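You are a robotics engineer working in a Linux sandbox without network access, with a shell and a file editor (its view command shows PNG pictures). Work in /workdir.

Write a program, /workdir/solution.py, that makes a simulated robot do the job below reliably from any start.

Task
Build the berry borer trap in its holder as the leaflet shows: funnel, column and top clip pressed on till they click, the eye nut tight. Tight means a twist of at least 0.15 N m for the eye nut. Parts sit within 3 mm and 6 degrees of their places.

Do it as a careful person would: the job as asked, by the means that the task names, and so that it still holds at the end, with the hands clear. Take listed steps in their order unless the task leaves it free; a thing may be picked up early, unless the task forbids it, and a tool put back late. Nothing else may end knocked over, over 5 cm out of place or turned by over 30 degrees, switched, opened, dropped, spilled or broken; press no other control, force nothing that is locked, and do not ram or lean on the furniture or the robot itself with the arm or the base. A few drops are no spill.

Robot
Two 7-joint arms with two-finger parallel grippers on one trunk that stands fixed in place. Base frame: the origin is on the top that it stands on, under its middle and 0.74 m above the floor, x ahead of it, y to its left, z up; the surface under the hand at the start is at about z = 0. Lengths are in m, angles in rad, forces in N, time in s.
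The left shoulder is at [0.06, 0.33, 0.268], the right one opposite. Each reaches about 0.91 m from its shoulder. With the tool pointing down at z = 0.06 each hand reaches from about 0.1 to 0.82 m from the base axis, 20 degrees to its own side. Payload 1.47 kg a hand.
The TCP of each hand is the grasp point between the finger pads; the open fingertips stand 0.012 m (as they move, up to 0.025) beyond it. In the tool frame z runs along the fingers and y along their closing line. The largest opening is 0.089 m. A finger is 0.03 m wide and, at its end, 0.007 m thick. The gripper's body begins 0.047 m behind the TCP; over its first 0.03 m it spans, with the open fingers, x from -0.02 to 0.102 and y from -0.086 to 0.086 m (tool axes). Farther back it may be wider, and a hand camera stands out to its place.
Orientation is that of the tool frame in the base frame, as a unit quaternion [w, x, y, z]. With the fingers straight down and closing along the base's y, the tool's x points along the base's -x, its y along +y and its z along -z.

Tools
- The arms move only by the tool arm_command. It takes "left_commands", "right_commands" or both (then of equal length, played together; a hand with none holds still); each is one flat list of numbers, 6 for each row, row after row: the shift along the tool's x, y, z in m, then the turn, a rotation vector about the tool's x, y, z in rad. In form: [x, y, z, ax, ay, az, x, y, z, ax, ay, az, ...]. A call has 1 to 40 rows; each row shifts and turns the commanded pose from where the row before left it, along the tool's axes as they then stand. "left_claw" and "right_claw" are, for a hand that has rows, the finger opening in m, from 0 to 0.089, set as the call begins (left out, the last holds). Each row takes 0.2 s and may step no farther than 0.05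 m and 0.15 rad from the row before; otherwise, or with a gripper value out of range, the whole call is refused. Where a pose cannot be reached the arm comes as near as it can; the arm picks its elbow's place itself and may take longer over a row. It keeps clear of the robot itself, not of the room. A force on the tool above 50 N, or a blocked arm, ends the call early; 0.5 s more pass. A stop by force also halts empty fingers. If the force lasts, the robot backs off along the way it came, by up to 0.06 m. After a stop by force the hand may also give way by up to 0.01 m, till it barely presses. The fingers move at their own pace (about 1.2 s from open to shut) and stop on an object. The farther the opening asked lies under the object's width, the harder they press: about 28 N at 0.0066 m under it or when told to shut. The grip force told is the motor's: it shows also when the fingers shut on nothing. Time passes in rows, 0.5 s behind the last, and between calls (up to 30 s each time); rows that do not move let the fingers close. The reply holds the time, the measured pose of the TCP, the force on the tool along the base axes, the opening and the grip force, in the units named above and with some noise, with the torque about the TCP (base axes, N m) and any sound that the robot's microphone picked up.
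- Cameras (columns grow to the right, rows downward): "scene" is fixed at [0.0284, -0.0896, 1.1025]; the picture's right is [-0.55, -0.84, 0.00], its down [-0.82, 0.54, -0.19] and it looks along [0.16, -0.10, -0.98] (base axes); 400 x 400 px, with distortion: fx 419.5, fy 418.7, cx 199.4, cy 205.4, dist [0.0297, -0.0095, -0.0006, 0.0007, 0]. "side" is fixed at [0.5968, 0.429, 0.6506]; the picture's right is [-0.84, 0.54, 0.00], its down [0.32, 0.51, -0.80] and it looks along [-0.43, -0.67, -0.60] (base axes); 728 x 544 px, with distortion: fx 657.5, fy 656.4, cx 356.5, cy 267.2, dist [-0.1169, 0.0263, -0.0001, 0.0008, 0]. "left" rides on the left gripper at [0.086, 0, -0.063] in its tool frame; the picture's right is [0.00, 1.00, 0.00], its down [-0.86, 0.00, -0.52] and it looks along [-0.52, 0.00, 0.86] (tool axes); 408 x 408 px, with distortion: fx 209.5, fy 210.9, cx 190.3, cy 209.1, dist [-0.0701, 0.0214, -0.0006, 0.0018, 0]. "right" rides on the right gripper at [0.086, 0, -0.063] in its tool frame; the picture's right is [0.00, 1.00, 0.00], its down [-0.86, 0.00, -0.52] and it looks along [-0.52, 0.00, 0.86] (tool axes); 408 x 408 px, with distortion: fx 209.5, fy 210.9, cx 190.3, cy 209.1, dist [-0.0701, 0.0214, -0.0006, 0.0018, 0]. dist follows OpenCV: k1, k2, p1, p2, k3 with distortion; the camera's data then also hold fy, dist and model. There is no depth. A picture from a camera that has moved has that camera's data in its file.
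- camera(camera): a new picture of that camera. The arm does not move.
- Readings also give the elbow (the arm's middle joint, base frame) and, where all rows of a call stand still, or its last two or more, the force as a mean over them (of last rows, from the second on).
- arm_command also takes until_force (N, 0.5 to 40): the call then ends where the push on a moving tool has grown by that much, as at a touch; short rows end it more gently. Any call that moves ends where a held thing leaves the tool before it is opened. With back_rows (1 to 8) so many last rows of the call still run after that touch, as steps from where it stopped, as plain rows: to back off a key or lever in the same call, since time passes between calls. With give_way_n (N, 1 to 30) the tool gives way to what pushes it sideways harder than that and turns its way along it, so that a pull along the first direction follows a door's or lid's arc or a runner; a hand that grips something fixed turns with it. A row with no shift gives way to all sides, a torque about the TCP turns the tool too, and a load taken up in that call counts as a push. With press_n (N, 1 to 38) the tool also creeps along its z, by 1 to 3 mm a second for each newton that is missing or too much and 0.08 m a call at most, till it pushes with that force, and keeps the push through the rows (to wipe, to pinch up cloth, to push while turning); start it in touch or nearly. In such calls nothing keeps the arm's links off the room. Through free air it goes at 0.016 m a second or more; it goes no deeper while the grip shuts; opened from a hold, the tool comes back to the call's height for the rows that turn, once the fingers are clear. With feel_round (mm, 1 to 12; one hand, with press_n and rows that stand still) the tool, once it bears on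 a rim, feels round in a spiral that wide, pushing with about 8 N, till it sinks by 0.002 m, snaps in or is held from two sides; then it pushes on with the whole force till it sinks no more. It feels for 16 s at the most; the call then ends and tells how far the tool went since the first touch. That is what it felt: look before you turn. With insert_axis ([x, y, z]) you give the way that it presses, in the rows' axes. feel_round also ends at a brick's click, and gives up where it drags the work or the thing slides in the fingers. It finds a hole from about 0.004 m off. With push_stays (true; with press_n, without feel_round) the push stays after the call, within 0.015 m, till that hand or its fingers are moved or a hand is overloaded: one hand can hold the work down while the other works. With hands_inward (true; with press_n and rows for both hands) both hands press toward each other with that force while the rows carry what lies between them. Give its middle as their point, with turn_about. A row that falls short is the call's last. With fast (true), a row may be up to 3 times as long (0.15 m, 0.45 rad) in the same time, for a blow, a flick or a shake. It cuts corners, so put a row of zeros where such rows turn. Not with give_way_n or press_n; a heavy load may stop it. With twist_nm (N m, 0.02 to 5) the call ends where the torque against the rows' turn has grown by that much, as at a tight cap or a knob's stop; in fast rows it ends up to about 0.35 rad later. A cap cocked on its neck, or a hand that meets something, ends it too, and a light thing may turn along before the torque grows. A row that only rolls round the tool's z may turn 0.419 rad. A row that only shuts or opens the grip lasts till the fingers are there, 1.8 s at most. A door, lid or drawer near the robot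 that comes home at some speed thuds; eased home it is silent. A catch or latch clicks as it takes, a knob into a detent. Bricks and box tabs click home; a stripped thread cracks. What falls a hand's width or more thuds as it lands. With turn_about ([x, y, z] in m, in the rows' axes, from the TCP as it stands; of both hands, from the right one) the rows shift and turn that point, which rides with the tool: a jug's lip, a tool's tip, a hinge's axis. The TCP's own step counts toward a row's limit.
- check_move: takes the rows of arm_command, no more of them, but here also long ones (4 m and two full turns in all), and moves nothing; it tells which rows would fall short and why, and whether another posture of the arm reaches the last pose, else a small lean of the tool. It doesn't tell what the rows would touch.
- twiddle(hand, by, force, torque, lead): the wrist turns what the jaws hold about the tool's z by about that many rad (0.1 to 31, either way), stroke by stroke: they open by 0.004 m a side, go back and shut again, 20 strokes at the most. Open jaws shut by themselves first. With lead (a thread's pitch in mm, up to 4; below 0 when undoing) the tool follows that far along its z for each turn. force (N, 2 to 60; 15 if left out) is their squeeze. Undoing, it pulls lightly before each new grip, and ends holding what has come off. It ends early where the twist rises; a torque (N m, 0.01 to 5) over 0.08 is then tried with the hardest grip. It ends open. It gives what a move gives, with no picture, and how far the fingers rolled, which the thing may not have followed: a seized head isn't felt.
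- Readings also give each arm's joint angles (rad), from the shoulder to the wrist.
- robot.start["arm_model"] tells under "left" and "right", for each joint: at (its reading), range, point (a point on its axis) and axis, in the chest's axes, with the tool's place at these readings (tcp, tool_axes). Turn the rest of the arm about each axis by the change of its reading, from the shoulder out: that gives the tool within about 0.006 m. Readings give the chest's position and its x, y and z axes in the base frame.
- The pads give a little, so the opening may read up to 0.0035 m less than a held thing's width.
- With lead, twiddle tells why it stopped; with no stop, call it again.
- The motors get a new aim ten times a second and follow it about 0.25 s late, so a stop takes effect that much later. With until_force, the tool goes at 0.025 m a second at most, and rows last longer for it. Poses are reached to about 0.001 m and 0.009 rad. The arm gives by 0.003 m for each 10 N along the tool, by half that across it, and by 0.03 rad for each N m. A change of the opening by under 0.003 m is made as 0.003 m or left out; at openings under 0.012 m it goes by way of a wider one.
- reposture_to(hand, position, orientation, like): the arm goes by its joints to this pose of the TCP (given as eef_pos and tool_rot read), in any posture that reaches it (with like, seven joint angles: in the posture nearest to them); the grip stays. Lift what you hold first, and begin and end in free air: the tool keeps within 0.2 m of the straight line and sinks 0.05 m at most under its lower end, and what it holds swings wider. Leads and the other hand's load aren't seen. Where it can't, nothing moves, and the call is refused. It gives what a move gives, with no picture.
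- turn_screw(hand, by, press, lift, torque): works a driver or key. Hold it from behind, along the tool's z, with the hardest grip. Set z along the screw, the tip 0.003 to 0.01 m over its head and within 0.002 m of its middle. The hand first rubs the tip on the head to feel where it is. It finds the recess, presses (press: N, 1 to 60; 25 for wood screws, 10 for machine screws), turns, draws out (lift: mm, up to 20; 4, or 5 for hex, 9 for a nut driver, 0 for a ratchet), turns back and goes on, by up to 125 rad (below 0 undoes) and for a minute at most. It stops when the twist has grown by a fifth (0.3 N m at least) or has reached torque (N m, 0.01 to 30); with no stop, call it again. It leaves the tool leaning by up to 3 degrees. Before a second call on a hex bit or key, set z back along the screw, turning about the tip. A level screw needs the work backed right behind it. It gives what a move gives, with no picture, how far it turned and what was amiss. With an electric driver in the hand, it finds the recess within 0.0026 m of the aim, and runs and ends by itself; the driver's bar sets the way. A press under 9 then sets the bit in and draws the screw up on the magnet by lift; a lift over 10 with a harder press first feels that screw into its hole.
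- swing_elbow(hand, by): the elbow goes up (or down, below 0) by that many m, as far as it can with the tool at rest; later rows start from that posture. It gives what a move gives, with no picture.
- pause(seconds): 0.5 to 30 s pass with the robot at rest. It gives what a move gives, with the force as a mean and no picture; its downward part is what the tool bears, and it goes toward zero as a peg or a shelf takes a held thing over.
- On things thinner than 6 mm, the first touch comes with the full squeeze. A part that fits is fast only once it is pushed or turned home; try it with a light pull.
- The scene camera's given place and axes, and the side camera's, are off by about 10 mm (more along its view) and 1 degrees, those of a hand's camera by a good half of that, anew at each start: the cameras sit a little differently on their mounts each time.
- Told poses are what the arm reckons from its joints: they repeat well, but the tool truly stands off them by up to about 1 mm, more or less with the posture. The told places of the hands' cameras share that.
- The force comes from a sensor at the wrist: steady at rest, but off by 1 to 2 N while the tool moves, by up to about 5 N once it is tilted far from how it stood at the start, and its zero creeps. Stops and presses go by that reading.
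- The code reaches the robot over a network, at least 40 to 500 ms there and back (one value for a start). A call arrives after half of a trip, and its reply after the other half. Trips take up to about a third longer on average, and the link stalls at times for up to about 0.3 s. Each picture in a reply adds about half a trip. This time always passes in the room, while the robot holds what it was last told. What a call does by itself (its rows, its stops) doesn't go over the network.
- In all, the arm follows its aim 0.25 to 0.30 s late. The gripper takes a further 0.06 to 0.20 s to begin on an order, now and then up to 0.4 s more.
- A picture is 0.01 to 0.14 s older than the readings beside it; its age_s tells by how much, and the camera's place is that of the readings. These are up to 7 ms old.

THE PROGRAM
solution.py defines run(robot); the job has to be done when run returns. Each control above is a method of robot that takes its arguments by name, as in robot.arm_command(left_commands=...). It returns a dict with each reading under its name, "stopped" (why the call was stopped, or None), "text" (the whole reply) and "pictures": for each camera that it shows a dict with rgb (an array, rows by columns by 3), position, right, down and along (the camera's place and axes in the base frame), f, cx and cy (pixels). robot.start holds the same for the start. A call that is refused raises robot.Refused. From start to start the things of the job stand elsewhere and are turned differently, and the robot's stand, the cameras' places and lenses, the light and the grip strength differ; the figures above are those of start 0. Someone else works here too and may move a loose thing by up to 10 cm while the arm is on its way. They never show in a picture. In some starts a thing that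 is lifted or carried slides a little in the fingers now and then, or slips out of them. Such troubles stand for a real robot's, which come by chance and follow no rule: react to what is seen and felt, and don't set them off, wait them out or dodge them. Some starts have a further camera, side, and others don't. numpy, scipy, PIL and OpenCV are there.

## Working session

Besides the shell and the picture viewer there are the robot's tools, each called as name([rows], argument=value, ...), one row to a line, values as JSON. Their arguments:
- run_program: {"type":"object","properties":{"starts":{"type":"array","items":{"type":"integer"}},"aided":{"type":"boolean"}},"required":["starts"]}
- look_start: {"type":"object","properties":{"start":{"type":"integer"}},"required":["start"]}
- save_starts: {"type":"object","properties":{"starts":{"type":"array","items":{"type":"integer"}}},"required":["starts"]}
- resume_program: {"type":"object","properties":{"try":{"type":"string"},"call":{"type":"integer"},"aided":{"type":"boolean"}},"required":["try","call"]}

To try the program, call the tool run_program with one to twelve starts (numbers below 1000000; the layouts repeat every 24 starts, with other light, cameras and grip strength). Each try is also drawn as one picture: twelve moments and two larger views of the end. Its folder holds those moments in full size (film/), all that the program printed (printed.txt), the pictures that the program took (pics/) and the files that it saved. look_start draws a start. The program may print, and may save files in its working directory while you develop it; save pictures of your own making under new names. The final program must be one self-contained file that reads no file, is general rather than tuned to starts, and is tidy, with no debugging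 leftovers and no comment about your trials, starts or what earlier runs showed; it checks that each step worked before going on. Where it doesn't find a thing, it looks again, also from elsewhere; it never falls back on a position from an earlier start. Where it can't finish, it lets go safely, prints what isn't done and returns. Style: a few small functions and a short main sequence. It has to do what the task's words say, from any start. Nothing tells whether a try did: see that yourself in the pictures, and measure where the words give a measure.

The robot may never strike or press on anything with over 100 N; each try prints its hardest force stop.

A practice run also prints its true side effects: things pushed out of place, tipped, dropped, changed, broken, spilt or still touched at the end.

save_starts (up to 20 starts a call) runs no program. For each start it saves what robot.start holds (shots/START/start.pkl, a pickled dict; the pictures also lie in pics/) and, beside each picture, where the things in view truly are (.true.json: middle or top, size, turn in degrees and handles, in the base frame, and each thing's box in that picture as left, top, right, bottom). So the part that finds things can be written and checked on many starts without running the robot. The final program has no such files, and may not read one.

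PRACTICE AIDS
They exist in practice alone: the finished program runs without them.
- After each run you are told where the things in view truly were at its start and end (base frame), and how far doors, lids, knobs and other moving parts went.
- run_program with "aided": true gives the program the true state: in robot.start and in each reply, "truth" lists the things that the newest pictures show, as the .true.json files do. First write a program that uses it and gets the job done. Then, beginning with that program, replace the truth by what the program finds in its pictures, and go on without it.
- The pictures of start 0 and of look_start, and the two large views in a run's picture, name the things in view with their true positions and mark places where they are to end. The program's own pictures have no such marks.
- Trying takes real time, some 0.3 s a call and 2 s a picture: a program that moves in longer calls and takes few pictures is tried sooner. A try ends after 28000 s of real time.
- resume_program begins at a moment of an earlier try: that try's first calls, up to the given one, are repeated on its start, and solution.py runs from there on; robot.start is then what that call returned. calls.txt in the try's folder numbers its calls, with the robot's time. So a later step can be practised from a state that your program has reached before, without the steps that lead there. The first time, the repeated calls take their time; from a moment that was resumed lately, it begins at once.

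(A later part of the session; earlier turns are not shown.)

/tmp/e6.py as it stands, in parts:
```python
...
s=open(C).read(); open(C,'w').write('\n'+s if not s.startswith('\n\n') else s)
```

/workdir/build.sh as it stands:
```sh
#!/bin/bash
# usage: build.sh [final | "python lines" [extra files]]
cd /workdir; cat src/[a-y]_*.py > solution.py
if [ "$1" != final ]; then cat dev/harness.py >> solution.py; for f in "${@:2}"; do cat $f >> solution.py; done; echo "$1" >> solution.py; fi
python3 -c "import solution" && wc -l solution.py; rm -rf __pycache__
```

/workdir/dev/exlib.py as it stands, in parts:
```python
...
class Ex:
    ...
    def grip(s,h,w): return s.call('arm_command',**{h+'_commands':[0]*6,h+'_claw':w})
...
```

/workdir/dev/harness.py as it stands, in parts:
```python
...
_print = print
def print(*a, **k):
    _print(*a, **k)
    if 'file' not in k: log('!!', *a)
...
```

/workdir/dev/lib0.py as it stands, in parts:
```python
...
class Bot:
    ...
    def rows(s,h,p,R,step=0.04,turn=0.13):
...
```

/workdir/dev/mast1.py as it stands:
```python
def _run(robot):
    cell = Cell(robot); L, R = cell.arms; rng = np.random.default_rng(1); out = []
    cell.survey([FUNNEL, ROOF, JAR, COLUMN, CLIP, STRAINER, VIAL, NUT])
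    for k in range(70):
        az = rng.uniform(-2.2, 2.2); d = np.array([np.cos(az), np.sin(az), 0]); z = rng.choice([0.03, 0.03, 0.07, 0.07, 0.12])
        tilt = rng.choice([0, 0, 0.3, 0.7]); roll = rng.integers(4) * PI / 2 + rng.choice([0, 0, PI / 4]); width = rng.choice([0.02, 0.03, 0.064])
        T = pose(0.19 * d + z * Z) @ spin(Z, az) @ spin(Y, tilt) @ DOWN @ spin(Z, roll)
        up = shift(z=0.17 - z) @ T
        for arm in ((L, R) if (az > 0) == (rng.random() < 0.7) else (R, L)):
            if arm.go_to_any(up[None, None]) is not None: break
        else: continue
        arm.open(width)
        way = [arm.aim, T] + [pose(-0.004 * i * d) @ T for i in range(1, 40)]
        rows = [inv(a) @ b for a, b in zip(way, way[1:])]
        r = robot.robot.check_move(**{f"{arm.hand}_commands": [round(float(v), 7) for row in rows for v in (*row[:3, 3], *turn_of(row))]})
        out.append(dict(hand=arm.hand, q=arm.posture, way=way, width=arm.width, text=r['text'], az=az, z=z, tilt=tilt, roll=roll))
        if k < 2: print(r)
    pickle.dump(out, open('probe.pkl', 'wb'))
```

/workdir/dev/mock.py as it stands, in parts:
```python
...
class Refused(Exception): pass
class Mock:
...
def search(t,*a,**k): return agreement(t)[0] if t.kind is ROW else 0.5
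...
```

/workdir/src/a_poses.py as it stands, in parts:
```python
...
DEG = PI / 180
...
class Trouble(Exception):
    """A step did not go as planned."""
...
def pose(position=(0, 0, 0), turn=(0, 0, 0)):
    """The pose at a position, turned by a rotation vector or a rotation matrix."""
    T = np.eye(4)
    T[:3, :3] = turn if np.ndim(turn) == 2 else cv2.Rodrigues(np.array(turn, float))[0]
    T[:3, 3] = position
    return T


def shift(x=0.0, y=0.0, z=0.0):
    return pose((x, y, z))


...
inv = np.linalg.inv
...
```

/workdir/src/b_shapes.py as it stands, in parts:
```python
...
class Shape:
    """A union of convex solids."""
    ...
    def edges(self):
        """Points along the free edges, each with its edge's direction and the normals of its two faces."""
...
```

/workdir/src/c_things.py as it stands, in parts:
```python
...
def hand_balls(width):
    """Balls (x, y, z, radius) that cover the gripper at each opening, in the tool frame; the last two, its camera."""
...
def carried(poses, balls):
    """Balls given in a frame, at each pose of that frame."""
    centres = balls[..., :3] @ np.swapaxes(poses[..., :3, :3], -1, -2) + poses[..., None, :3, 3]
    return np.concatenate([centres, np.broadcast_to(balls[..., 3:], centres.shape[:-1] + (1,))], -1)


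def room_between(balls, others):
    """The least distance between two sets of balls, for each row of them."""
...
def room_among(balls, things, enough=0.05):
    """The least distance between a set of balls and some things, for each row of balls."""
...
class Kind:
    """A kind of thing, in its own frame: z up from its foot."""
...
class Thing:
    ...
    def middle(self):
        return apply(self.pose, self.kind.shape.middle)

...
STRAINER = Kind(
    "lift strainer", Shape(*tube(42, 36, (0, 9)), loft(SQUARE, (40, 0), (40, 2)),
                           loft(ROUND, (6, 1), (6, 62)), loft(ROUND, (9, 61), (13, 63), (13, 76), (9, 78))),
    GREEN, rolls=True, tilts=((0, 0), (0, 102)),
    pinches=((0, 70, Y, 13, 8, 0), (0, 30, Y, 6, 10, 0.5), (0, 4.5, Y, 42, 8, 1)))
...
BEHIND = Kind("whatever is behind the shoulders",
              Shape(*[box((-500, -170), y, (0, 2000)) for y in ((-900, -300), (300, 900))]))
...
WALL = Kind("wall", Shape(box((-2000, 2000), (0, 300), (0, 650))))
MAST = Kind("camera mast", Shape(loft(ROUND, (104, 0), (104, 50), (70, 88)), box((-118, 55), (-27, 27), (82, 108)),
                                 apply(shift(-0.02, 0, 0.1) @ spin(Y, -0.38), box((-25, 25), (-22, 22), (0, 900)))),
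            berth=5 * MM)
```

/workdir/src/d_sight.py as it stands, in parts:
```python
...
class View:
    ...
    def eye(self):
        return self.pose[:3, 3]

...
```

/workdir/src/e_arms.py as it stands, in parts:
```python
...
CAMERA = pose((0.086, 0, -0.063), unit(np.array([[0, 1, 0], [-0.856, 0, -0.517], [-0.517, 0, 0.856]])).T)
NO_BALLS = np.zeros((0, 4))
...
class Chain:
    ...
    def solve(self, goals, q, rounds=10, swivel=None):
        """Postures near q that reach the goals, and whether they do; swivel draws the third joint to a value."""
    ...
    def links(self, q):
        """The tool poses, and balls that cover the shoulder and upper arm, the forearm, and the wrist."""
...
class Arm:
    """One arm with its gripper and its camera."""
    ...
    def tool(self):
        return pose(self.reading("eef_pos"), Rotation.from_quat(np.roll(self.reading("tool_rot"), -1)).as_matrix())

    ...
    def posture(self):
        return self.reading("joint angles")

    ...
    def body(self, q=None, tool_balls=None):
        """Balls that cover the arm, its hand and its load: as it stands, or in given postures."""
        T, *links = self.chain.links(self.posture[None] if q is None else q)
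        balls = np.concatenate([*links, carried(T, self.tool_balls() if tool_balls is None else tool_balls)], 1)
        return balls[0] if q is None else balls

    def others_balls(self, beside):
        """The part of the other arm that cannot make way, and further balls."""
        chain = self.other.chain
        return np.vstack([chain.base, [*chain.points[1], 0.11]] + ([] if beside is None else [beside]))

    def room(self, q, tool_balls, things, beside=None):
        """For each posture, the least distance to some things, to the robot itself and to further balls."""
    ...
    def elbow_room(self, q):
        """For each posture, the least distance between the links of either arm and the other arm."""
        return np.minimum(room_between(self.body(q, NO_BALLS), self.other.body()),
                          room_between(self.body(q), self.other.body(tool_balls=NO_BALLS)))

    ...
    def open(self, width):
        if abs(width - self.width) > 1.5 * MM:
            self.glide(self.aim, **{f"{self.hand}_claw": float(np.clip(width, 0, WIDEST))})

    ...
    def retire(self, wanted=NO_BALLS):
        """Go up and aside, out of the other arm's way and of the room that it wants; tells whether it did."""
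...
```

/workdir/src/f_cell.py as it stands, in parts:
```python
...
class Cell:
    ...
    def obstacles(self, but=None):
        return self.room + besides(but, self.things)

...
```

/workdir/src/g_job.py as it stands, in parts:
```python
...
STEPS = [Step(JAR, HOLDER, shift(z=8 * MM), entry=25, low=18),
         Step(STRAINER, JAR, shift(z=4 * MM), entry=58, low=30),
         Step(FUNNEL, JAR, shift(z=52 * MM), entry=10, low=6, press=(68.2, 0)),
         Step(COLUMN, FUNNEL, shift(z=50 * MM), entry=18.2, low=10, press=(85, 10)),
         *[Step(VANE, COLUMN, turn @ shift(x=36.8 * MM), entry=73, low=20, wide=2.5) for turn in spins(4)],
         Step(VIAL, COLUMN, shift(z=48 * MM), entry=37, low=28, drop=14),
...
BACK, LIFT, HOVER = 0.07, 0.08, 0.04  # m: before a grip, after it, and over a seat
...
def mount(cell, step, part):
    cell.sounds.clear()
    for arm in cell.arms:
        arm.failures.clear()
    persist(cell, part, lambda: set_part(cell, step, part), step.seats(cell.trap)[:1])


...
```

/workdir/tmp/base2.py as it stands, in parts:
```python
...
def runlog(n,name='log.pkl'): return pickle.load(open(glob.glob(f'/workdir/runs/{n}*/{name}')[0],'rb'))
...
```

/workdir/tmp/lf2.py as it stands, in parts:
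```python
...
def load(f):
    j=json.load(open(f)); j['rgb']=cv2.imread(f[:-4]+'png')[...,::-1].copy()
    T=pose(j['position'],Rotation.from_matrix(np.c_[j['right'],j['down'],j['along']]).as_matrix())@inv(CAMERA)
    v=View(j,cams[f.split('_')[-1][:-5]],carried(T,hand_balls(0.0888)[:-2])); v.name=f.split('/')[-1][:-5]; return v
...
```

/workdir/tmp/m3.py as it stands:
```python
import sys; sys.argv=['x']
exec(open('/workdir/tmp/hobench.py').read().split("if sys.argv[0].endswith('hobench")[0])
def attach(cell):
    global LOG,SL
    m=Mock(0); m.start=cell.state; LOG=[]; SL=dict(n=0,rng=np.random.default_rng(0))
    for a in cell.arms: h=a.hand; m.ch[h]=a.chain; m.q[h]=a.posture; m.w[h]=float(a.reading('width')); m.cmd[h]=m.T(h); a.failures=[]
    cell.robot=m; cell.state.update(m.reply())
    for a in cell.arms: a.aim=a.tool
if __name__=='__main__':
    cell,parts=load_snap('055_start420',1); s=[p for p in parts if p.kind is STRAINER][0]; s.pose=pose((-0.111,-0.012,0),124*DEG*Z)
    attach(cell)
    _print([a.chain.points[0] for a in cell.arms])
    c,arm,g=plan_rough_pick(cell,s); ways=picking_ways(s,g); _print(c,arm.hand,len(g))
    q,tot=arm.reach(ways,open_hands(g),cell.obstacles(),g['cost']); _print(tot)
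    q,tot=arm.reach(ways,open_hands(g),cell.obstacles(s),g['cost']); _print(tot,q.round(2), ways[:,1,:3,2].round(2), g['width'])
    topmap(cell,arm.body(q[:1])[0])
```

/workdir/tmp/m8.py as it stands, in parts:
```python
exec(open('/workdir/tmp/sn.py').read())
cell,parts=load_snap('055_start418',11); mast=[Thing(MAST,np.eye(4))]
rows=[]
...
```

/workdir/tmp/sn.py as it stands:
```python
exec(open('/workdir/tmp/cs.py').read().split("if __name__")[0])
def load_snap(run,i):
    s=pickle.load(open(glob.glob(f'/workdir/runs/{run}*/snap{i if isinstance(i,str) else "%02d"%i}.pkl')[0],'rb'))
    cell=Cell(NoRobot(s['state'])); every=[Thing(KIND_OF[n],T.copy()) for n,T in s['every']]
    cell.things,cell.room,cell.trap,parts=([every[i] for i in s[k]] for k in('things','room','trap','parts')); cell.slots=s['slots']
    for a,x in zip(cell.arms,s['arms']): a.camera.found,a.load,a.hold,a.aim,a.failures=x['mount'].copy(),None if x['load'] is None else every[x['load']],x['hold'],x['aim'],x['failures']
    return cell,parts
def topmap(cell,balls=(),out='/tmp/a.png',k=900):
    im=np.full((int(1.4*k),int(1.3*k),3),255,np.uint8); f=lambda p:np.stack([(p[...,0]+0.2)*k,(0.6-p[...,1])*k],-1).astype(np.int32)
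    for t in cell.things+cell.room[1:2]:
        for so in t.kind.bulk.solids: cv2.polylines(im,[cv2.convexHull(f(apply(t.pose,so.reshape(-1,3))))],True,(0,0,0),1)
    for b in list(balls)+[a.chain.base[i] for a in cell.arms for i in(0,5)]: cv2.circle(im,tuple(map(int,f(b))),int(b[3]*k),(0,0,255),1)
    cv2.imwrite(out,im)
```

```bash
cd /workdir && ./build.sh final && export OMP_NUM_THREADS=1 OPENBLAS_NUM_THREADS=1 && cat > tmp/m9.py <<'EOF'
exec(open('/workdir/tmp/sn.py').read())
import re
cell,parts=load_snap('055_start418',11)
P=runlog('056','probe.pkl'); rows=[]
sub=[Thing(Kind(n,Shape(s)),np.eye(4)) for n,s in zip(('foot','plate','pole'),MAST.shape.solids)]
for p in P:
    m=re.search(r'\(row (\d+): (.*?); short by ([\d.]+)',p['text'])
    if not m: print('none',p['text']); continue
    i=int(m[1]); d=np.array([np.cos(p['az']),np.sin(p['az']),0]); T=pose(float(m[3])*d)@p['way'][i]; arm=cell.arms[p['hand']=='right']
    q=p['q'][None]
    for W in p['way'][1:i+1]: q=arm.chain.solve(W[None],q,6)[0]
    _,u,fo,w=arm.chain.links(q); h=carried(T,hand_balls(p['width']))
    parts_=dict(fing=np.vstack([h[:16],h[18:34]]),body=np.vstack([h[16:18],h[34:-2]]),cam=h[-2:],wr=w[0],fo=fo[0])
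    r=sorted((int(room_among(b,[s],0.1)*1000),n,s.name) for n,b in parts_.items() for s in sub)
    rows.append((r[0][0],f"{p['hand'][0]} az{p['az']:.1f} z{p['z']} t{p['tilt']} r{p['roll']/DEG:.0f} w{p['width']*1000:.0f} row{i} r={np.hypot(*T[:2,3])*1000:.0f} {r[:3]} fixed {room_between(np.vstack([h,w[0],fo[0]]),arm.others_balls(None))*1000:.0f} {'' if 'body' in m[2] else m[2]}"))
for r in sorted(rows): print(r[1].replace("'",""))
EOF
python3 tmp/m9.py
```

```text
1799 solution.py
l az2.0 z0.03 t0.0 r225 w64 row28 r=88 [(-30, cam, plate), (-10, cam, pole), (-3, wr, pole)] fixed 250 
l az0.4 z0.03 t0.0 r180 w64 row17 r=129 [(-29, cam, plate), (-9, cam, foot), (9, cam, pole)] fixed 222 
r az-2.1 z0.12 t0.0 r135 w30 row30 r=80 [(-28, cam, pole), (-11, wr, pole), (-1, body, pole)] fixed 215 
l az2.2 z0.03 t0.0 r0 w20 row29 r=82 [(-17, body, plate), (-15, body, pole), (-13, wr, pole)] fixed 243 
l az-0.9 z0.03 t0.0 r135 w20 row30 r=81 [(-14, body, plate), (1, body, foot), (4, fing, foot)] fixed 109 
l az0.5 z0.03 t0.0 r270 w64 row22 r=113 [(-14, body, plate), (1, body, foot), (13, fing, foot)] fixed 214 
r az0.3 z0.03 t0.0 r315 w64 row28 r=89 [(-14, body, plate), (0, fing, foot), (1, body, foot)] fixed 139 
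r az0.5 z0.07 t0.0 r270 w30 row29 r=82 [(-14, body, plate), (-8, fing, plate), (5, body, foot)] fixed 116 
r az-0.3 z0.03 t0.3 r0 w30 row33 r=67 [(-12, body, plate), (-2, fing, foot), (7, body, foot)] fixed 213 
r az-0.1 z0.12 t0.3 r135 w20 row37 r=50 [(-11, fing, plate), (9, fing, foot), (20, body, plate)] fixed 181 
l az0.2 z0.03 t0.3 r270 w30 row29 r=85 [(-10, body, plate), (3, body, foot), (4, fing, foot)] fixed 200 
r az-0.3 z0.12 t0.0 r270 w30 row32 r=69 [(-10, fing, plate), (15, fing, foot), (23, body, plate)] fixed 148 
r az-2.1 z0.07 t0.3 r315 w64 row32 r=71 [(-10, fing, foot), (-2, body, pole), (12, fing, plate)] fixed 272 
r az-2.1 z0.12 t0.0 r0 w30 row28 r=86 [(-10, body, pole), (-6, wr, pole), (24, fing, plate)] fixed 246 
l az2.1 z0.03 t0.0 r315 w30 row29 r=81 [(-7, body, pole), (-7, wr, pole), (-6, body, plate)] fixed 246 
r az-0.6 z0.12 t0.3 r180 w30 row33 r=66 [(-7, fing, plate), (13, cam, pole), (18, fing, foot)] fixed 208 
l az0.3 z0.03 t0.3 r180 w20 row28 r=87 [(-6, cam, plate), (-1, cam, pole), (13, cam, foot)] fixed 213 
l az0.6 z0.12 t0.3 r180 w30 row33 r=67 [(-6, fing, plate), (14, cam, pole), (19, fing, foot)] fixed 208 
r az-2.1 z0.03 t0.0 r90 w30 row25 r=99 [(-4, cam, plate), (1, body, foot), (4, wr, pole)] fixed 261 
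r az0.0 z0.07 t0.3 r315 w20 row31 r=74 [(-4, body, plate), (-3, fing, plate), (-2, fing, foot)] fixed 167 
l az0.1 z0.07 t0.7 r0 w64 row37 r=50 [(-2, fing, foot), (2, fing, plate), (6, body, plate)] fixed 194 
r az-2.1 z0.03 t0.0 r90 w64 row22 r=112 [(0, body, foot), (4, body, plate), (5, cam, plate)] fixed 271 
r az0.5 z0.03 t0.7 r180 w30 row31 r=75 [(0, fing, foot), (12, cam, plate), (28, body, foot)] fixed 109 
r az-0.3 z0.07 t0.3 r0 w20 row32 r=72 [(1, fing, foot), (4, fing, plate), (7, body, plate)] fixed 207 
r az0.8 z0.07 t0.0 r180 w30 row20 r=119 [(3, cam, pole), (10, cam, plate), (30, cam, foot)] fixed 81 
l az-0.3 z0.07 t0.3 r180 w20 row30 r=78 [(5, cam, pole), (7, fing, foot), (9, fing, plate)] fixed 128 
l az-0.9 z0.12 t0.0 r270 w20 row32 r=70 [(5, fing, plate), (20, fing, foot), (23, body, pole)] fixed 118 
l az0.0 z0.03 t0.7 r270 w64 row25 r=98 [(5, fing, foot), (14, body, plate), (18, fing, plate)] fixed 214 
l az2.1 z0.03 t0.3 r270 w64 row25 r=101 [(5, fing, foot), (8, body, foot), (10, body, plate)] fixed 305 
l az0.3 z0.03 t0.7 r90 w30 row27 r=90 [(7, fing, foot), (15, body, plate), (23, body, foot)] fixed 204 
```

```bash
cd /workdir && export OMP_NUM_THREADS=1 OPENBLAS_NUM_THREADS=1 && sed -n 58,135p runs/053_start416/calls.txt | awk '{printf "%s:%s:%s  ",$1,$2,substr($4,1,3)}'; echo; cat > tmp/m10.py <<'EOF'
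exec(open('/workdir/tmp/m3.py').read().split("if __name__")[0])
for f in ('081','113','115','125','149','159','171'):
    j=json.load(open(f'/workdir/runs/053_start416/pics/{f}_right.json')); T=pose(j['position'],np.c_[j['right'],j['down'],j['along']])@inv(CAMERA); _print(f,(T@shift(z=BACK+0.017))[:3,3],T[:3,2],T[:3,0])
cell,parts=load_snap('055_start416',1); s=[p for p in parts if p.kind is STRAINER][0]
P=(T@shift(z=BACK+0.017))[:3,3]; s.pose=pose(P*[1,1,0],np.arctan2(T[1,1],T[0,1])*Z)
attach(cell); cell.arms[0].retire()
_g=grasp
def grasp(arm,part,grip):
    goal=part.pose@grip['tool']; q=arm.chain.solve(goal[None],arm.posture[None])[0]; qq=np.vstack([arm.posture,q])
    b=arm.body(qq); m=[cell.things[0]]
    _print(arm.hand,goal[:3,2].round(2),q.round(2),'elbow',arm.elbow_room(qq),'fixed',room_between(b,arm.others_balls(None)),'mast links',room_among(b[:,:11],m),'hand',room_among(b[:,11:],m))
    arm.failures.append(goal); raise Trouble('x')
try: mount(cell,STEPS[1],s)
except Trouble as e: pass
EOF
python3 tmp/m10.py
```

```text
58:111.7:arm  59:114.5:rep  60:116.5:rep  61:123.6:rep  62:125.6:rep  63:128.5:rep  64:130.6:rep  65:130.7:cam  66:131.6:arm  67:134.6:arm  68:135.9:arm  69:137.3:arm  70:138.5:arm  71:142.6:arm  72:144.7:rep  73:146.7:rep  74:148.6:rep  75:151.4:rep  76:151.4:cam  77:153.8:rep  78:153.8:cam  79:159.6:rep  80:159.7:cam  81:161.4:rep  82:161.5:cam  83:166.8:rep  84:166.8:cam  85:168.0:rep  86:171.7:rep  87:174.7:rep  88:176.7:rep  89:176.7:cam  90:179.9:rep  91:180.9:rep  92:180.9:cam  93:187.8:rep  94:187.8:cam  95:188.8:arm  96:190.2:arm  97:191.1:arm  98:193.9:arm  99:197.1:arm  100:198.7:rep  101:202.7:rep  102:202.7:cam  103:203.7:arm  104:205.1:arm  105:206.0:arm  106:208.6:arm  107:211.7:arm  108:213.3:rep  109:215.0:rep  110:217.6:rep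  111:220.2:rep  112:221.8:rep  113:222.8:rep  114:223.9:rep  115:225.6:rep  116:225.6:cam  117:226.5:arm  118:227.9:arm  119:228.9:arm  120:231.7:arm  121:234.8:arm  122:239.2:rep  123:240.6:rep  124:240.7:cam  125:241.6:arm  126:243.1:arm  127:244.1:arm  128:246.6:arm  129:249.8:arm  130:255.2:rep  131:256.9:rep  132:258.1:rep  133:266.6:rep  134:268.2:rep  135:268.3:cam  
081 [-0.0071  0.1779  0.0706] [-0.6639  0.2474 -0.7058] [-0.6621  0.2444  0.7084]
113 [-0.006   0.0893  0.0727] [-0.2512  0.1039 -0.9623] [ 0.8901 -0.3659 -0.2718]
115 [-0.0065  0.09    0.069 ] [-0.0049  0.0028 -1.    ] [ 0.9731 -0.23   -0.0055]
125 [-0.0079  0.0897  0.069 ] [ 0.0007 -0.0003 -1.    ] [-0.974   0.2264 -0.0008]
149 [-0.0084  0.0895  0.0688] [ 0.0022 -0.0031 -1.    ] [-0.9722  0.2343 -0.0028]
159 [-0.005   0.0899  0.0688] [ 0.0017  0.0021 -0.9999] [ 0.973  -0.2308  0.0011]
171 [-0.0128  0.0906  0.0758] [-0.4904  0.1095 -0.8646] [ 0.8418 -0.1971 -0.5025]
right [-0.49  0.11 -0.87] [[1.5  0.07 0.06 2.46 0.87 0.69 1.08]] elbow [0.0799 0.0847] fixed [0.0936 0.0971] mast links [0.05 0.05] hand [0.0249 0.0008]
right [-0.49  0.11 -0.87] [[ 1.5   0.07  0.06  2.45  0.87  0.69 -2.06]] elbow [0.0797 0.0846] fixed [0.0936 0.0969] mast links [0.05 0.05] hand [0.0249 0.0008]
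right [-0.49  0.11 -0.87] [[ 1.5   0.07  0.06  2.45  0.87  0.69 -2.06]] elbow [0.0797 0.0846] fixed [0.0936 0.0969] mast links [0.05 0.05] hand [0.0249 0.0008]
right [-0.49  0.11 -0.87] [[1.5  0.07 0.06 2.46 0.87 0.69 1.08]] elbow [0.0799 0.0847] fixed [0.0936 0.0971] mast links [0.05 0.05] hand [0.0249 0.0008]
right [-0.49  0.11 -0.87] [[1.5  0.07 0.06 2.46 0.87 0.69 1.08]] elbow [0.0799 0.0847] fixed [0.0936 0.0971] mast links [0.05 0.05] hand [0.0249 0.0008]
right [-0.49  0.11 -0.87] [[ 1.5   0.07  0.06  2.45  0.87  0.69 -2.06]] elbow [0.0797 0.0846] fixed [0.0936 0.0969] mast links [0.05 0.05] hand [0.0249 0.0008]
right [ 0.  0. -1.] [[ 1.16  0.11  0.6   2.37 -0.1   0.68 -1.08]] elbow [0.0905 0.0932] fixed [0.0833 0.086 ] mast links [0.0107 0.0001] hand [0.0082 0.0081]
right [ 0.  0. -1.] [[ 1.16  0.11  0.6   2.37 -0.1   0.68  2.06]] elbow [0.0905 0.0933] fixed [0.0833 0.0862] mast links [0.0105 0.0001] hand [0.0082 0.0081]
right [-0.49  0.11 -0.87] [[1.5  0.07 0.06 2.46 0.87 0.69 1.08]] elbow [0.1031 0.1064] fixed [0.0936 0.0971] mast links [0.05 0.05] hand [0.0249 0.0008]
right [-0.49  0.11 -0.87] [[ 1.5   0.07  0.06  2.45  0.87  0.69 -2.06]] elbow [0.1016 0.1046] fixed [0.0936 0.0969] mast links [0.05 0.05] hand [0.0249 0.0008]
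```

```bash
cd /workdir && cp -r src old/src_053 && export OMP_NUM_THREADS=1 OPENBLAS_NUM_THREADS=1 && grep -n "picking_ways" src/*.py dev/harness.py dev/mock.py tmp/*.py | cut -c1-170; cat > tmp/mvbench.py <<'EOF'
# mock mount of parts that someone moved; the mock refuses close postures
import sys; ARG=sys.argv[1:]
exec(open('/workdir/tmp/m3.py').read().split("if __name__")[0])
BY={}
for f in sorted(glob.glob('/workdir/runs/0[3-5]*/snap11.pkl')): r=f.split('/')[-2]; BY[int(r.split('start')[1])%24]=r
BY={**{int(r.split('start')[1])%24:r for r in RUNS},**BY}; NAMES=[BY[k] for k in sorted(BY)]
def too_close(arm,q,w):
    b=arm.body(q[None],hand_balls(w)); o=arm.other; mast=[Thing(MAST0,np.eye(4))]; fixed=np.vstack([o.chain.base,[*o.chain.points[1],0.11]])
    return min(room_between(b[:,:11],o.body(tool_balls=hand_balls(o.width)))[0],room_between(b,o.body(tool_balls=NO_BALLS))[0],room_between(b[:,:11],fixed)[0])<SL['limit'] or room_among(b[:,4:8],mast)[0]<SL['limit']-0.025
MAST0=MAST
_rep=Mock.reposture_to
def rep(s,hand,position,orientation,like):
    if too_close(CELL.arms[hand=='right'],np.array(like),s.w[hand]): SL['ref']+=1; raise Refused('no way')
    return _rep(s,hand,position,orientation,like)
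Mock.reposture_to=rep
_g2=grasp
def grasp(arm,part,grip):
    goal=part.pose@grip['tool']
    if too_close(arm,arm.chain.solve(goal[None],arm.posture[None])[0][0],arm.width): arm.failures.append(goal); raise Trouble('short')
    _g2(arm,part,grip)
def scene(seed):
    rng=np.random.default_rng(seed); i=[0,1,2,3,8,9,10,11][seed%8]
    while True:
        name=NAMES[rng.integers(len(NAMES))]; cell,parts=load_snap(name,i); step=STEPS[i]
        if len(cell.room)<3: cell.room.insert(1,Thing(BEHIND,np.eye(4)))
        part=next(p for p in parts if p.kind is step.kind and p not in cell.trap)
        obst=cell.obstacles(part)[1:]; bases=np.vstack([a.chain.base for a in cell.arms]); pts=np.insert(part.kind.shape.edges[0],3,0,1)[::3]
        for _ in range(5):
            a=rng.uniform(0,7); c=part.middle*[1,1,0]; T=pose(c+rng.uniform(0.04,0.1)*np.array([np.cos(a),np.sin(a),0]),rng.uniform(-.5,.5)*Z)@pose(-c)@part.pose
            b=carried(T,pts); near=min([(room_among(b,[o],0.2)+o.kind.berth,o.name) for o in obst]+[(room_between(b,bases),'base')])
            if near[0]<0.003: continue
            COUNT[0]+=1
            if near[0]<(0.05 if near[1] in('base','camera mast','leaflet') else 0.012): part.pose=T; return cell,step,part,near,name
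COUNT=[0]
def prepare(seed):
    global CELL
    cell,step,part,near,name=scene(seed); attach(cell); CELL=cell; SL.update(ref=0,limit=[0.025,0.033,0.04][seed%3])
    return cell,step,part,near,name
if ARG:
  for seed in eval(ARG[0]):
    cell,step,part,near,name=prepare(seed); t=time.time(); info=f"{seed} L{int(name.split('start')[1])%24} {part.name} {part.middle[:2].round(2)} {near[1]} {near[0]*1000:.0f}"
    try: mount(cell,step,part)
    except Trouble as e: LOG.append('FAILED')
    if sum('[' in l for l in LOG)>1 or 'FAILED' in LOG or time.time()-t>60: _print(info,f"{time.time()-t:.0f}s ref {SL['ref']}",' '.join(f'{k}x{len(list(g))}'.replace('x1 ','') for k,g in itertools.groupby(LOG)).replace(part.name+' ','').replace('x1 ',' '),flush=True)
  _print('sampled',COUNT)
EOF
(SRC=/workdir/old/src_053 timeout 560 python3 tmp/mvbench.py "range(0,80)" > /tmp/o1.txt 2>&1 &  SRC=/workdir/old/src_053 timeout 560 python3 tmp/mvbench.py "range(80,160)" > /tmp/o2.txt 2>&1; wait); cat /tmp/o1.txt /tmp/o2.txt
```

```text
src/g_job.py:71:def picking_ways(part, grips):
src/g_job.py:109:    ways = picking_ways(part, grips)
src/g_job.py:146:    ways = picking_ways(part, grips)
src/g_job.py:216:        ways = picking_ways(part, grips)
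src/g_job.py:226:        ways = picking_ways(part, alike)
src/g_job.py:254:        best = taker.go_to_any(picking_ways(part, grips)[:, :2], grips["cost"], links, open_hands(grips))
src/g_job.py:262:        if is_near(picking_ways(part, grips)[best, 0], taker.tool) and room > -MM:
tmp/e1.py:17:sub(G,'''        ways = picking_ways(part, grips)
tmp/e1.py:18:        best = arm.go_to_any(ways, grips["cost"], tool_balls''','''        ways = picking_ways(part, grips)
tmp/m3.py:13:    c,arm,g=plan_rough_pick(cell,s); ways=picking_ways(s,g); _print(c,arm.hand,len(g))
tmp/m4.py:5:c,arm,g=plan_rough_pick(cell,s); ways=picking_ways(s,g)
tmp/m5.py:5:c,arm,g=plan_rough_pick(cell,s); ways=picking_ways(s,g)
tmp/m6.py:5:c,arm,g=plan_rough_pick(cell,s); ways=picking_ways(s,g)
tmp/t5.py:5:    grips=variants(NUT,NUT.grips); ways=picking_ways(part,grips)
20 L6 lure vial [ 0.14 -0.26] base 37 18s ref 0 [short] L down [was moved into open] R Lx1
sampled [413]
83 L17 column [ 0.27 -0.3 ] rack 12 38s ref 10 [short]x10 FAILEDx1
95 L10 eye nut [0.08 0.08] camera mast 47 28s ref 8 R L [no hand can get at part] L [no hand can get at part] L [no hand can get at part] L [no hand can get at part] L [no hand can get at part] L [no hand can get at part] L [no hand can get at part] L [no hand can get at part] L [no hand can get at part] L [no hand can get at part] FAILEDx1
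109 L13 top clip [ 0.03 -0.2 ] base 34 9s ref 0 [short]x4 Rx1
151 L20 eye nut [ 0.48 -0.12] leaflet 23 15s ref 0 R L [no hand can get at part] L [no hand can get at part] L [no hand can get at part] L [no hand can get at part] L [no hand can get at part] L [no hand can get at part] L [no hand can get at part] L [no hand can get at part] L [no hand can get at part] L [no hand can get at part] FAILEDx1
sampled [352]
```

```bash
cd /workdir && export OMP_NUM_THREADS=1 OPENBLAS_NUM_THREADS=1 && cat > tmp/m11.py <<'EOF'
import sys; seed=int(sys.argv[1]); N=int(sys.argv[2]); sys.argv=['x']
exec(open('/workdir/tmp/mvbench.py').read())
cell,step,part,near,name=prepare(seed); _print(name,SL['limit'])
import traceback
_tr=Arm.travel; n=[0]
def who(): return '>'.join(f.name for f in traceback.extract_stack()[4:-2] if f.name not in('go_to_any','<lambda>','gta'))
def tr(self,goals,costs,count,berth):
    r0=SL['ref']; r=_tr(self,goals,costs,count,berth); _print('    travel',self.hand,len(goals),count,r,'ref',SL['ref']-r0,self.posture.round(1),self.tool[:3,3].round(2),'elbow',self.elbow_room(self.posture[None])); return r
Arm.travel=tr
_go=Arm.go_to_any
def gta(self,*a,**k):
    r=_go(self,*a,**k); _print(self.hand,who(),r,LOG[-2:]); n[0]+=1
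    if n[0]>N: sys.exit()
    return r
Arm.go_to_any=gta
mount(cell,step,part)
EOF
for s in "83 8" "95 22" "151 22"; do python3 tmp/m11.py $s; done
```

```text
042_start161 0.04
    travel right 12 45 0 ref 0 [-0.8 -0.6 -0.   2.2  0.   1.5  1.6] [ 0.27 -0.54  0.35] elbow [0.2503]
right set_part>pick>make_room>retire 49 []
    travel left 2 45 0 ref 0 [ 1.2  0.8 -0.   1.2 -0.   1.1  0.3] [ 0.27 -0.3   0.1 ] elbow [0.0527]
left set_part>pick 0 []
    travel right 12 45 0 ref 0 [-0.8 -0.6 -0.   2.2  0.   1.5  1.6] [ 0.27 -0.54  0.35] elbow [0.0527]
right set_part>pick>make_room>retire 49 ['[short]']
    travel left 1 45 None ref 2 [ 1.1 -0.2 -0.3  2.  -0.2  0.5 -2.1] [ 0.49 -0.05  0.47] elbow [0.3149]
    travel right 12 45 0 ref 0 [-0.8 -0.6 -0.   2.2  0.   1.5  1.6] [ 0.27 -0.54  0.35] elbow [0.3149]
right set_part>pick>make_room>retire 49 ['[short]']
    travel left 1 220 None ref 3 [ 1.1 -0.2 -0.3  1.9 -0.3  0.6 -2. ] [ 0.48 -0.06  0.47] elbow [0.2951]
left set_part>pick None ['[short]']
    travel right 12 45 0 ref 0 [-0.8 -0.6 -0.   2.2  0.   1.5  1.6] [ 0.27 -0.54  0.35] elbow [0.2951]
right set_part>pick>make_room>retire 49 ['[short]']
    travel left 1 45 0 ref 0 [ 1.2  0.8 -0.   1.2 -0.   1.1  0.3] [ 0.27 -0.3   0.1 ] elbow [0.0527]
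left set_part>pick 0 ['[short]']
    travel right 12 45 0 ref 0 [-0.8 -0.6 -0.   2.2  0.   1.5  1.6] [ 0.27 -0.54  0.35] elbow [0.0527]
right set_part>pick>make_room>retire 49 ['[short]', '[short]']
    travel left 1 45 0 ref 0 [ 1.2  0.8 -0.   1.2 -0.   1.1  0.3] [ 0.27 -0.3   0.1 ] elbow [0.0527]
left set_part>pick 0 ['[short]', '[short]']
055_start418 0.04
    travel left 12 45 0 ref 0 [-0.8 -0.6 -0.   2.2 -0.   1.5  1.6] [0.27 0.54 0.35] elbow [0.2758]
left set_part>pick>make_room>retire 51 []
    travel right 1 45 None ref 2 [ 1.  -0.8  0.1  2.4 -0.4  1.5 -1. ] [ 0.28 -0.16  0.36] elbow [0.2585]
    travel left 12 45 0 ref 0 [-0.8 -0.6 -0.   2.2 -0.   1.5  1.6] [0.27 0.54 0.35] elbow [0.2585]
left set_part>pick>make_room>retire 51 []
    travel right 1 220 None ref 2 [ 1.4  0.1 -0.   2.1  0.   1.1  0. ] [0.13 0.09 0.16] elbow [0.0497]
right set_part>pick None []
    travel right 1 45 0 ref 0 [ 1.4  0.  -0.   2.5  0.3  0.6 -0.3] [0.1  0.09 0.1 ] elbow [0.0727]
right set_part>pick 2 []
right set_part>present None ['R']
    travel right 12 45 1 ref 0 [1.  0.5 0.  1.7 0.9 0.5 1.1] [0.43 0.27 0.21] elbow [0.2192]
right set_part>present>hand_over 2077 ['R']
    travel left 3 45 1 ref 0 [-0.9 -0.3 -0.   2.7  1.1  1.6  2. ] [0.37 0.37 0.24] elbow [0.1626]
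left set_part>present>hand_over 8 ['R']
    travel right 11 45 4 ref 0 [ 0.8 -0.8 -0.6  2.2 -0.4  1.6  0.5] [ 0.36 -0.36  0.35] elbow [0.4775]
right set_part>present>make_room>retire 16 ['R', 'L']
    travel left 8 45 2 ref 0 [ 1.2 -0.   0.   1.9 -0.1  1.   0.2] [ 0.25 -0.18  0.32] elbow [0.1132]
left set_part>present 10 ['R', 'L']
    travel right 6 45 0 ref 2 [-0.8 -0.5 -0.   2.6  0.8  2.   2.4] [ 0.27 -0.28  0.29] elbow [0.0994]
right set_part>present>watch>look_at 253 ['R', 'L']
    travel right 9 45 1 ref 0 [-0.6 -0.3 -0.   2.4  0.7  2.  -1.2] [ 0.27 -0.28  0.29] elbow [0.1058]
right set_part>present>watch>look_at 363 ['R', 'L']
left set_part>screw>bring_a_hand None ['R', 'L']
right set_part>screw>bring_a_hand None ['R', 'L']
    travel right 12 45 1 ref 0 [-0.8 -0.6 -0.   2.2  0.   1.5 -1.6] [ 0.27 -0.54  0.35] elbow [0.1066]
right set_part>pick>make_room>retire 51 ['L', '[no hand can get at part]']
    travel left 5 45 0 ref 0 [ 1.2  0.2 -0.   1.4  0.   1.5  0.2] [ 0.25 -0.18  0.34] elbow [0.0957]
left set_part>pick 3 ['L', '[no hand can get at part]']
    travel left 2 45 0 ref 0 [ 1.2  0.2 -0.   1.5  0.   1.4  0.2] [ 0.25 -0.18  0.32] elbow [0.0955]
left set_part>present 10 ['[no hand can get at part]', 'L']
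    travel right 3 45 None ref 0 [-0.8 -0.6 -0.   2.2  0.   1.5 -1.6] [ 0.27 -0.54  0.35] elbow [0.0955]
    travel right 12 220 2 ref 0 [-0.9 -0.5 -0.   2.5  0.7  2.1  2.3] [ 0.25 -0.32  0.31] elbow [0.0887]
right set_part>present>watch>look_at 257 ['[no hand can get at part]', 'L']
    travel right 7 45 1 ref 0 [-0.3  0.4 -0.   2.   0.6  2.2 -2.8] [ 0.33 -0.26  0.24] elbow [0.0466]
right set_part>present>watch>look_at 362 ['[no hand can get at part]', 'L']
left set_part>screw>bring_a_hand None ['[no hand can get at part]', 'L']
right set_part>screw>bring_a_hand None ['[no hand can get at part]', 'L']
    travel right 12 45 1 ref 0 [-0.8 -0.6 -0.   2.2  0.   1.5 -1.6] [ 0.27 -0.54  0.35] elbow [0.0956]
right set_part>pick>make_room>retire 51 ['L', '[no hand can get at part]']
    travel left 5 45 0 ref 0 [ 1.2  0.2 -0.   1.4  0.   1.5  0.2] [ 0.25 -0.18  0.34] elbow [0.0957]
left set_part>pick 1 ['L', '[no hand can get at part]']
    travel left 2 45 0 ref 0 [ 1.2  0.2 -0.   1.5  0.   1.4  0.2] [ 0.25 -0.18  0.32] elbow [0.0955]
left set_part>present 10 ['[no hand can get at part]', 'L']
042_start164 0.033
    travel left 12 45 1 ref 0 [-0.8 -0.6 -0.   2.2 -0.   1.5 -0. ] [0.27 0.54 0.35] elbow [0.3818]
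left set_part>pick>make_room>retire 48 []
    travel right 4 45 0 ref 0 [ 0.5  0.2 -0.   2.2  0.1  0.8 -2.2] [ 0.47 -0.11  0.1 ] elbow [0.3531]
right set_part>pick 2 []
right set_part>present None ['R']
    travel right 12 45 0 ref 0 [0.8 0.4 0.  1.9 1.  0.5 0.8] [0.5  0.14 0.16] elbow [0.2878]
right set_part>present>hand_over 593 ['R']
    travel left 4 45 1 ref 0 [-0.3 -0.1 -0.   2.7  1.6  1.2  1.6] [0.44 0.24 0.18] elbow [0.1583]
left set_part>present>hand_over 4 ['R']
    travel right 12 45 1 ref 0 [-0.8 -0.6 -0.   2.2 -0.   1.5  1.6] [ 0.27 -0.54  0.35] elbow [0.398]
right set_part>present>make_room>retire 49 ['R', 'L']
    travel left 4 45 0 ref 0 [ 1.2  0.3 -0.   1.5 -0.   1.1  0.1] [ 0.29 -0.25  0.32] elbow [0.0949]
left set_part>present 10 ['R', 'L']
    travel right 4 45 0 ref 0 [-1.2 -0.6 -0.   2.7  0.8  2.   2.4] [ 0.27 -0.36  0.29] elbow [0.0668]
right set_part>present>watch>look_at 217 ['R', 'L']
    travel right 12 45 0 ref 0 [-1.  -0.3 -0.   2.5  0.7  2.  -1.1] [ 0.28 -0.36  0.29] elbow [0.0909]
right set_part>present>watch>look_at 327 ['R', 'L']
left set_part>screw>bring_a_hand None ['R', 'L']
right set_part>screw>bring_a_hand None ['R', 'L']
    travel right 12 45 0 ref 0 [-1.1 -0.6 -0.   2.2  0.   1.5 -1.6] [ 0.19 -0.6   0.35] elbow [0.0704]
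right set_part>pick>make_room>retire 67 ['L', '[no hand can get at part]']
    travel left 4 45 1 ref 0 [ 1.2  0.2 -0.   1.5 -0.   1.1  0.1] [ 0.28 -0.23  0.34] elbow [0.071]
left set_part>pick 8 ['L', '[no hand can get at part]']
    travel left 4 45 0 ref 0 [ 1.2  0.3 -0.   1.5 -0.   1.1  0.1] [ 0.29 -0.25  0.32] elbow [0.0709]
left set_part>present 10 ['[no hand can get at part]', 'L']
    travel right 4 45 0 ref 0 [-1.2 -0.6 -0.   2.7  0.8  2.   2.4] [ 0.27 -0.36  0.29] elbow [0.0668]
right set_part>present>watch>look_at 217 ['[no hand can get at part]', 'L']
    travel right 12 45 0 ref 0 [-1.  -0.3 -0.   2.5  0.7  2.  -1.1] [ 0.28 -0.36  0.29] elbow [0.0909]
right set_part>present>watch>look_at 327 ['[no hand can get at part]', 'L']
left set_part>screw>bring_a_hand None ['[no hand can get at part]', 'L']
right set_part>screw>bring_a_hand None ['[no hand can get at part]', 'L']
    travel right 12 45 0 ref 0 [-1.1 -0.6 -0.   2.2  0.   1.5 -1.6] [ 0.19 -0.6   0.35] elbow [0.0704]
right set_part>pick>make_room>retire 67 ['L', '[no hand can get at part]']
    travel left 4 45 1 ref 0 [ 1.2  0.2 -0.   1.5 -0.   1.1  0.1] [ 0.28 -0.23  0.34] elbow [0.071]
left set_part>pick 8 ['L', '[no hand can get at part]']
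    travel left 4 45 0 ref 0 [ 1.2  0.3 -0.   1.5 -0.   1.1  0.1] [ 0.29 -0.25  0.32] elbow [0.0709]
left set_part>present 10 ['[no hand can get at part]', 'L']
    travel right 4 45 0 ref 0 [-1.2 -0.6 -0.   2.7  0.8  2.   2.4] [ 0.27 -0.36  0.29] elbow [0.0668]
right set_part>present>watch>look_at 217 ['[no hand can get at part]', 'L']
    travel right 12 45 0 ref 0 [-1.  -0.3 -0.   2.5  0.7  2.  -1.1] [ 0.28 -0.36  0.29] elbow [0.0909]
right set_part>present>watch>look_at 327 ['[no hand can get at part]', 'L']
```

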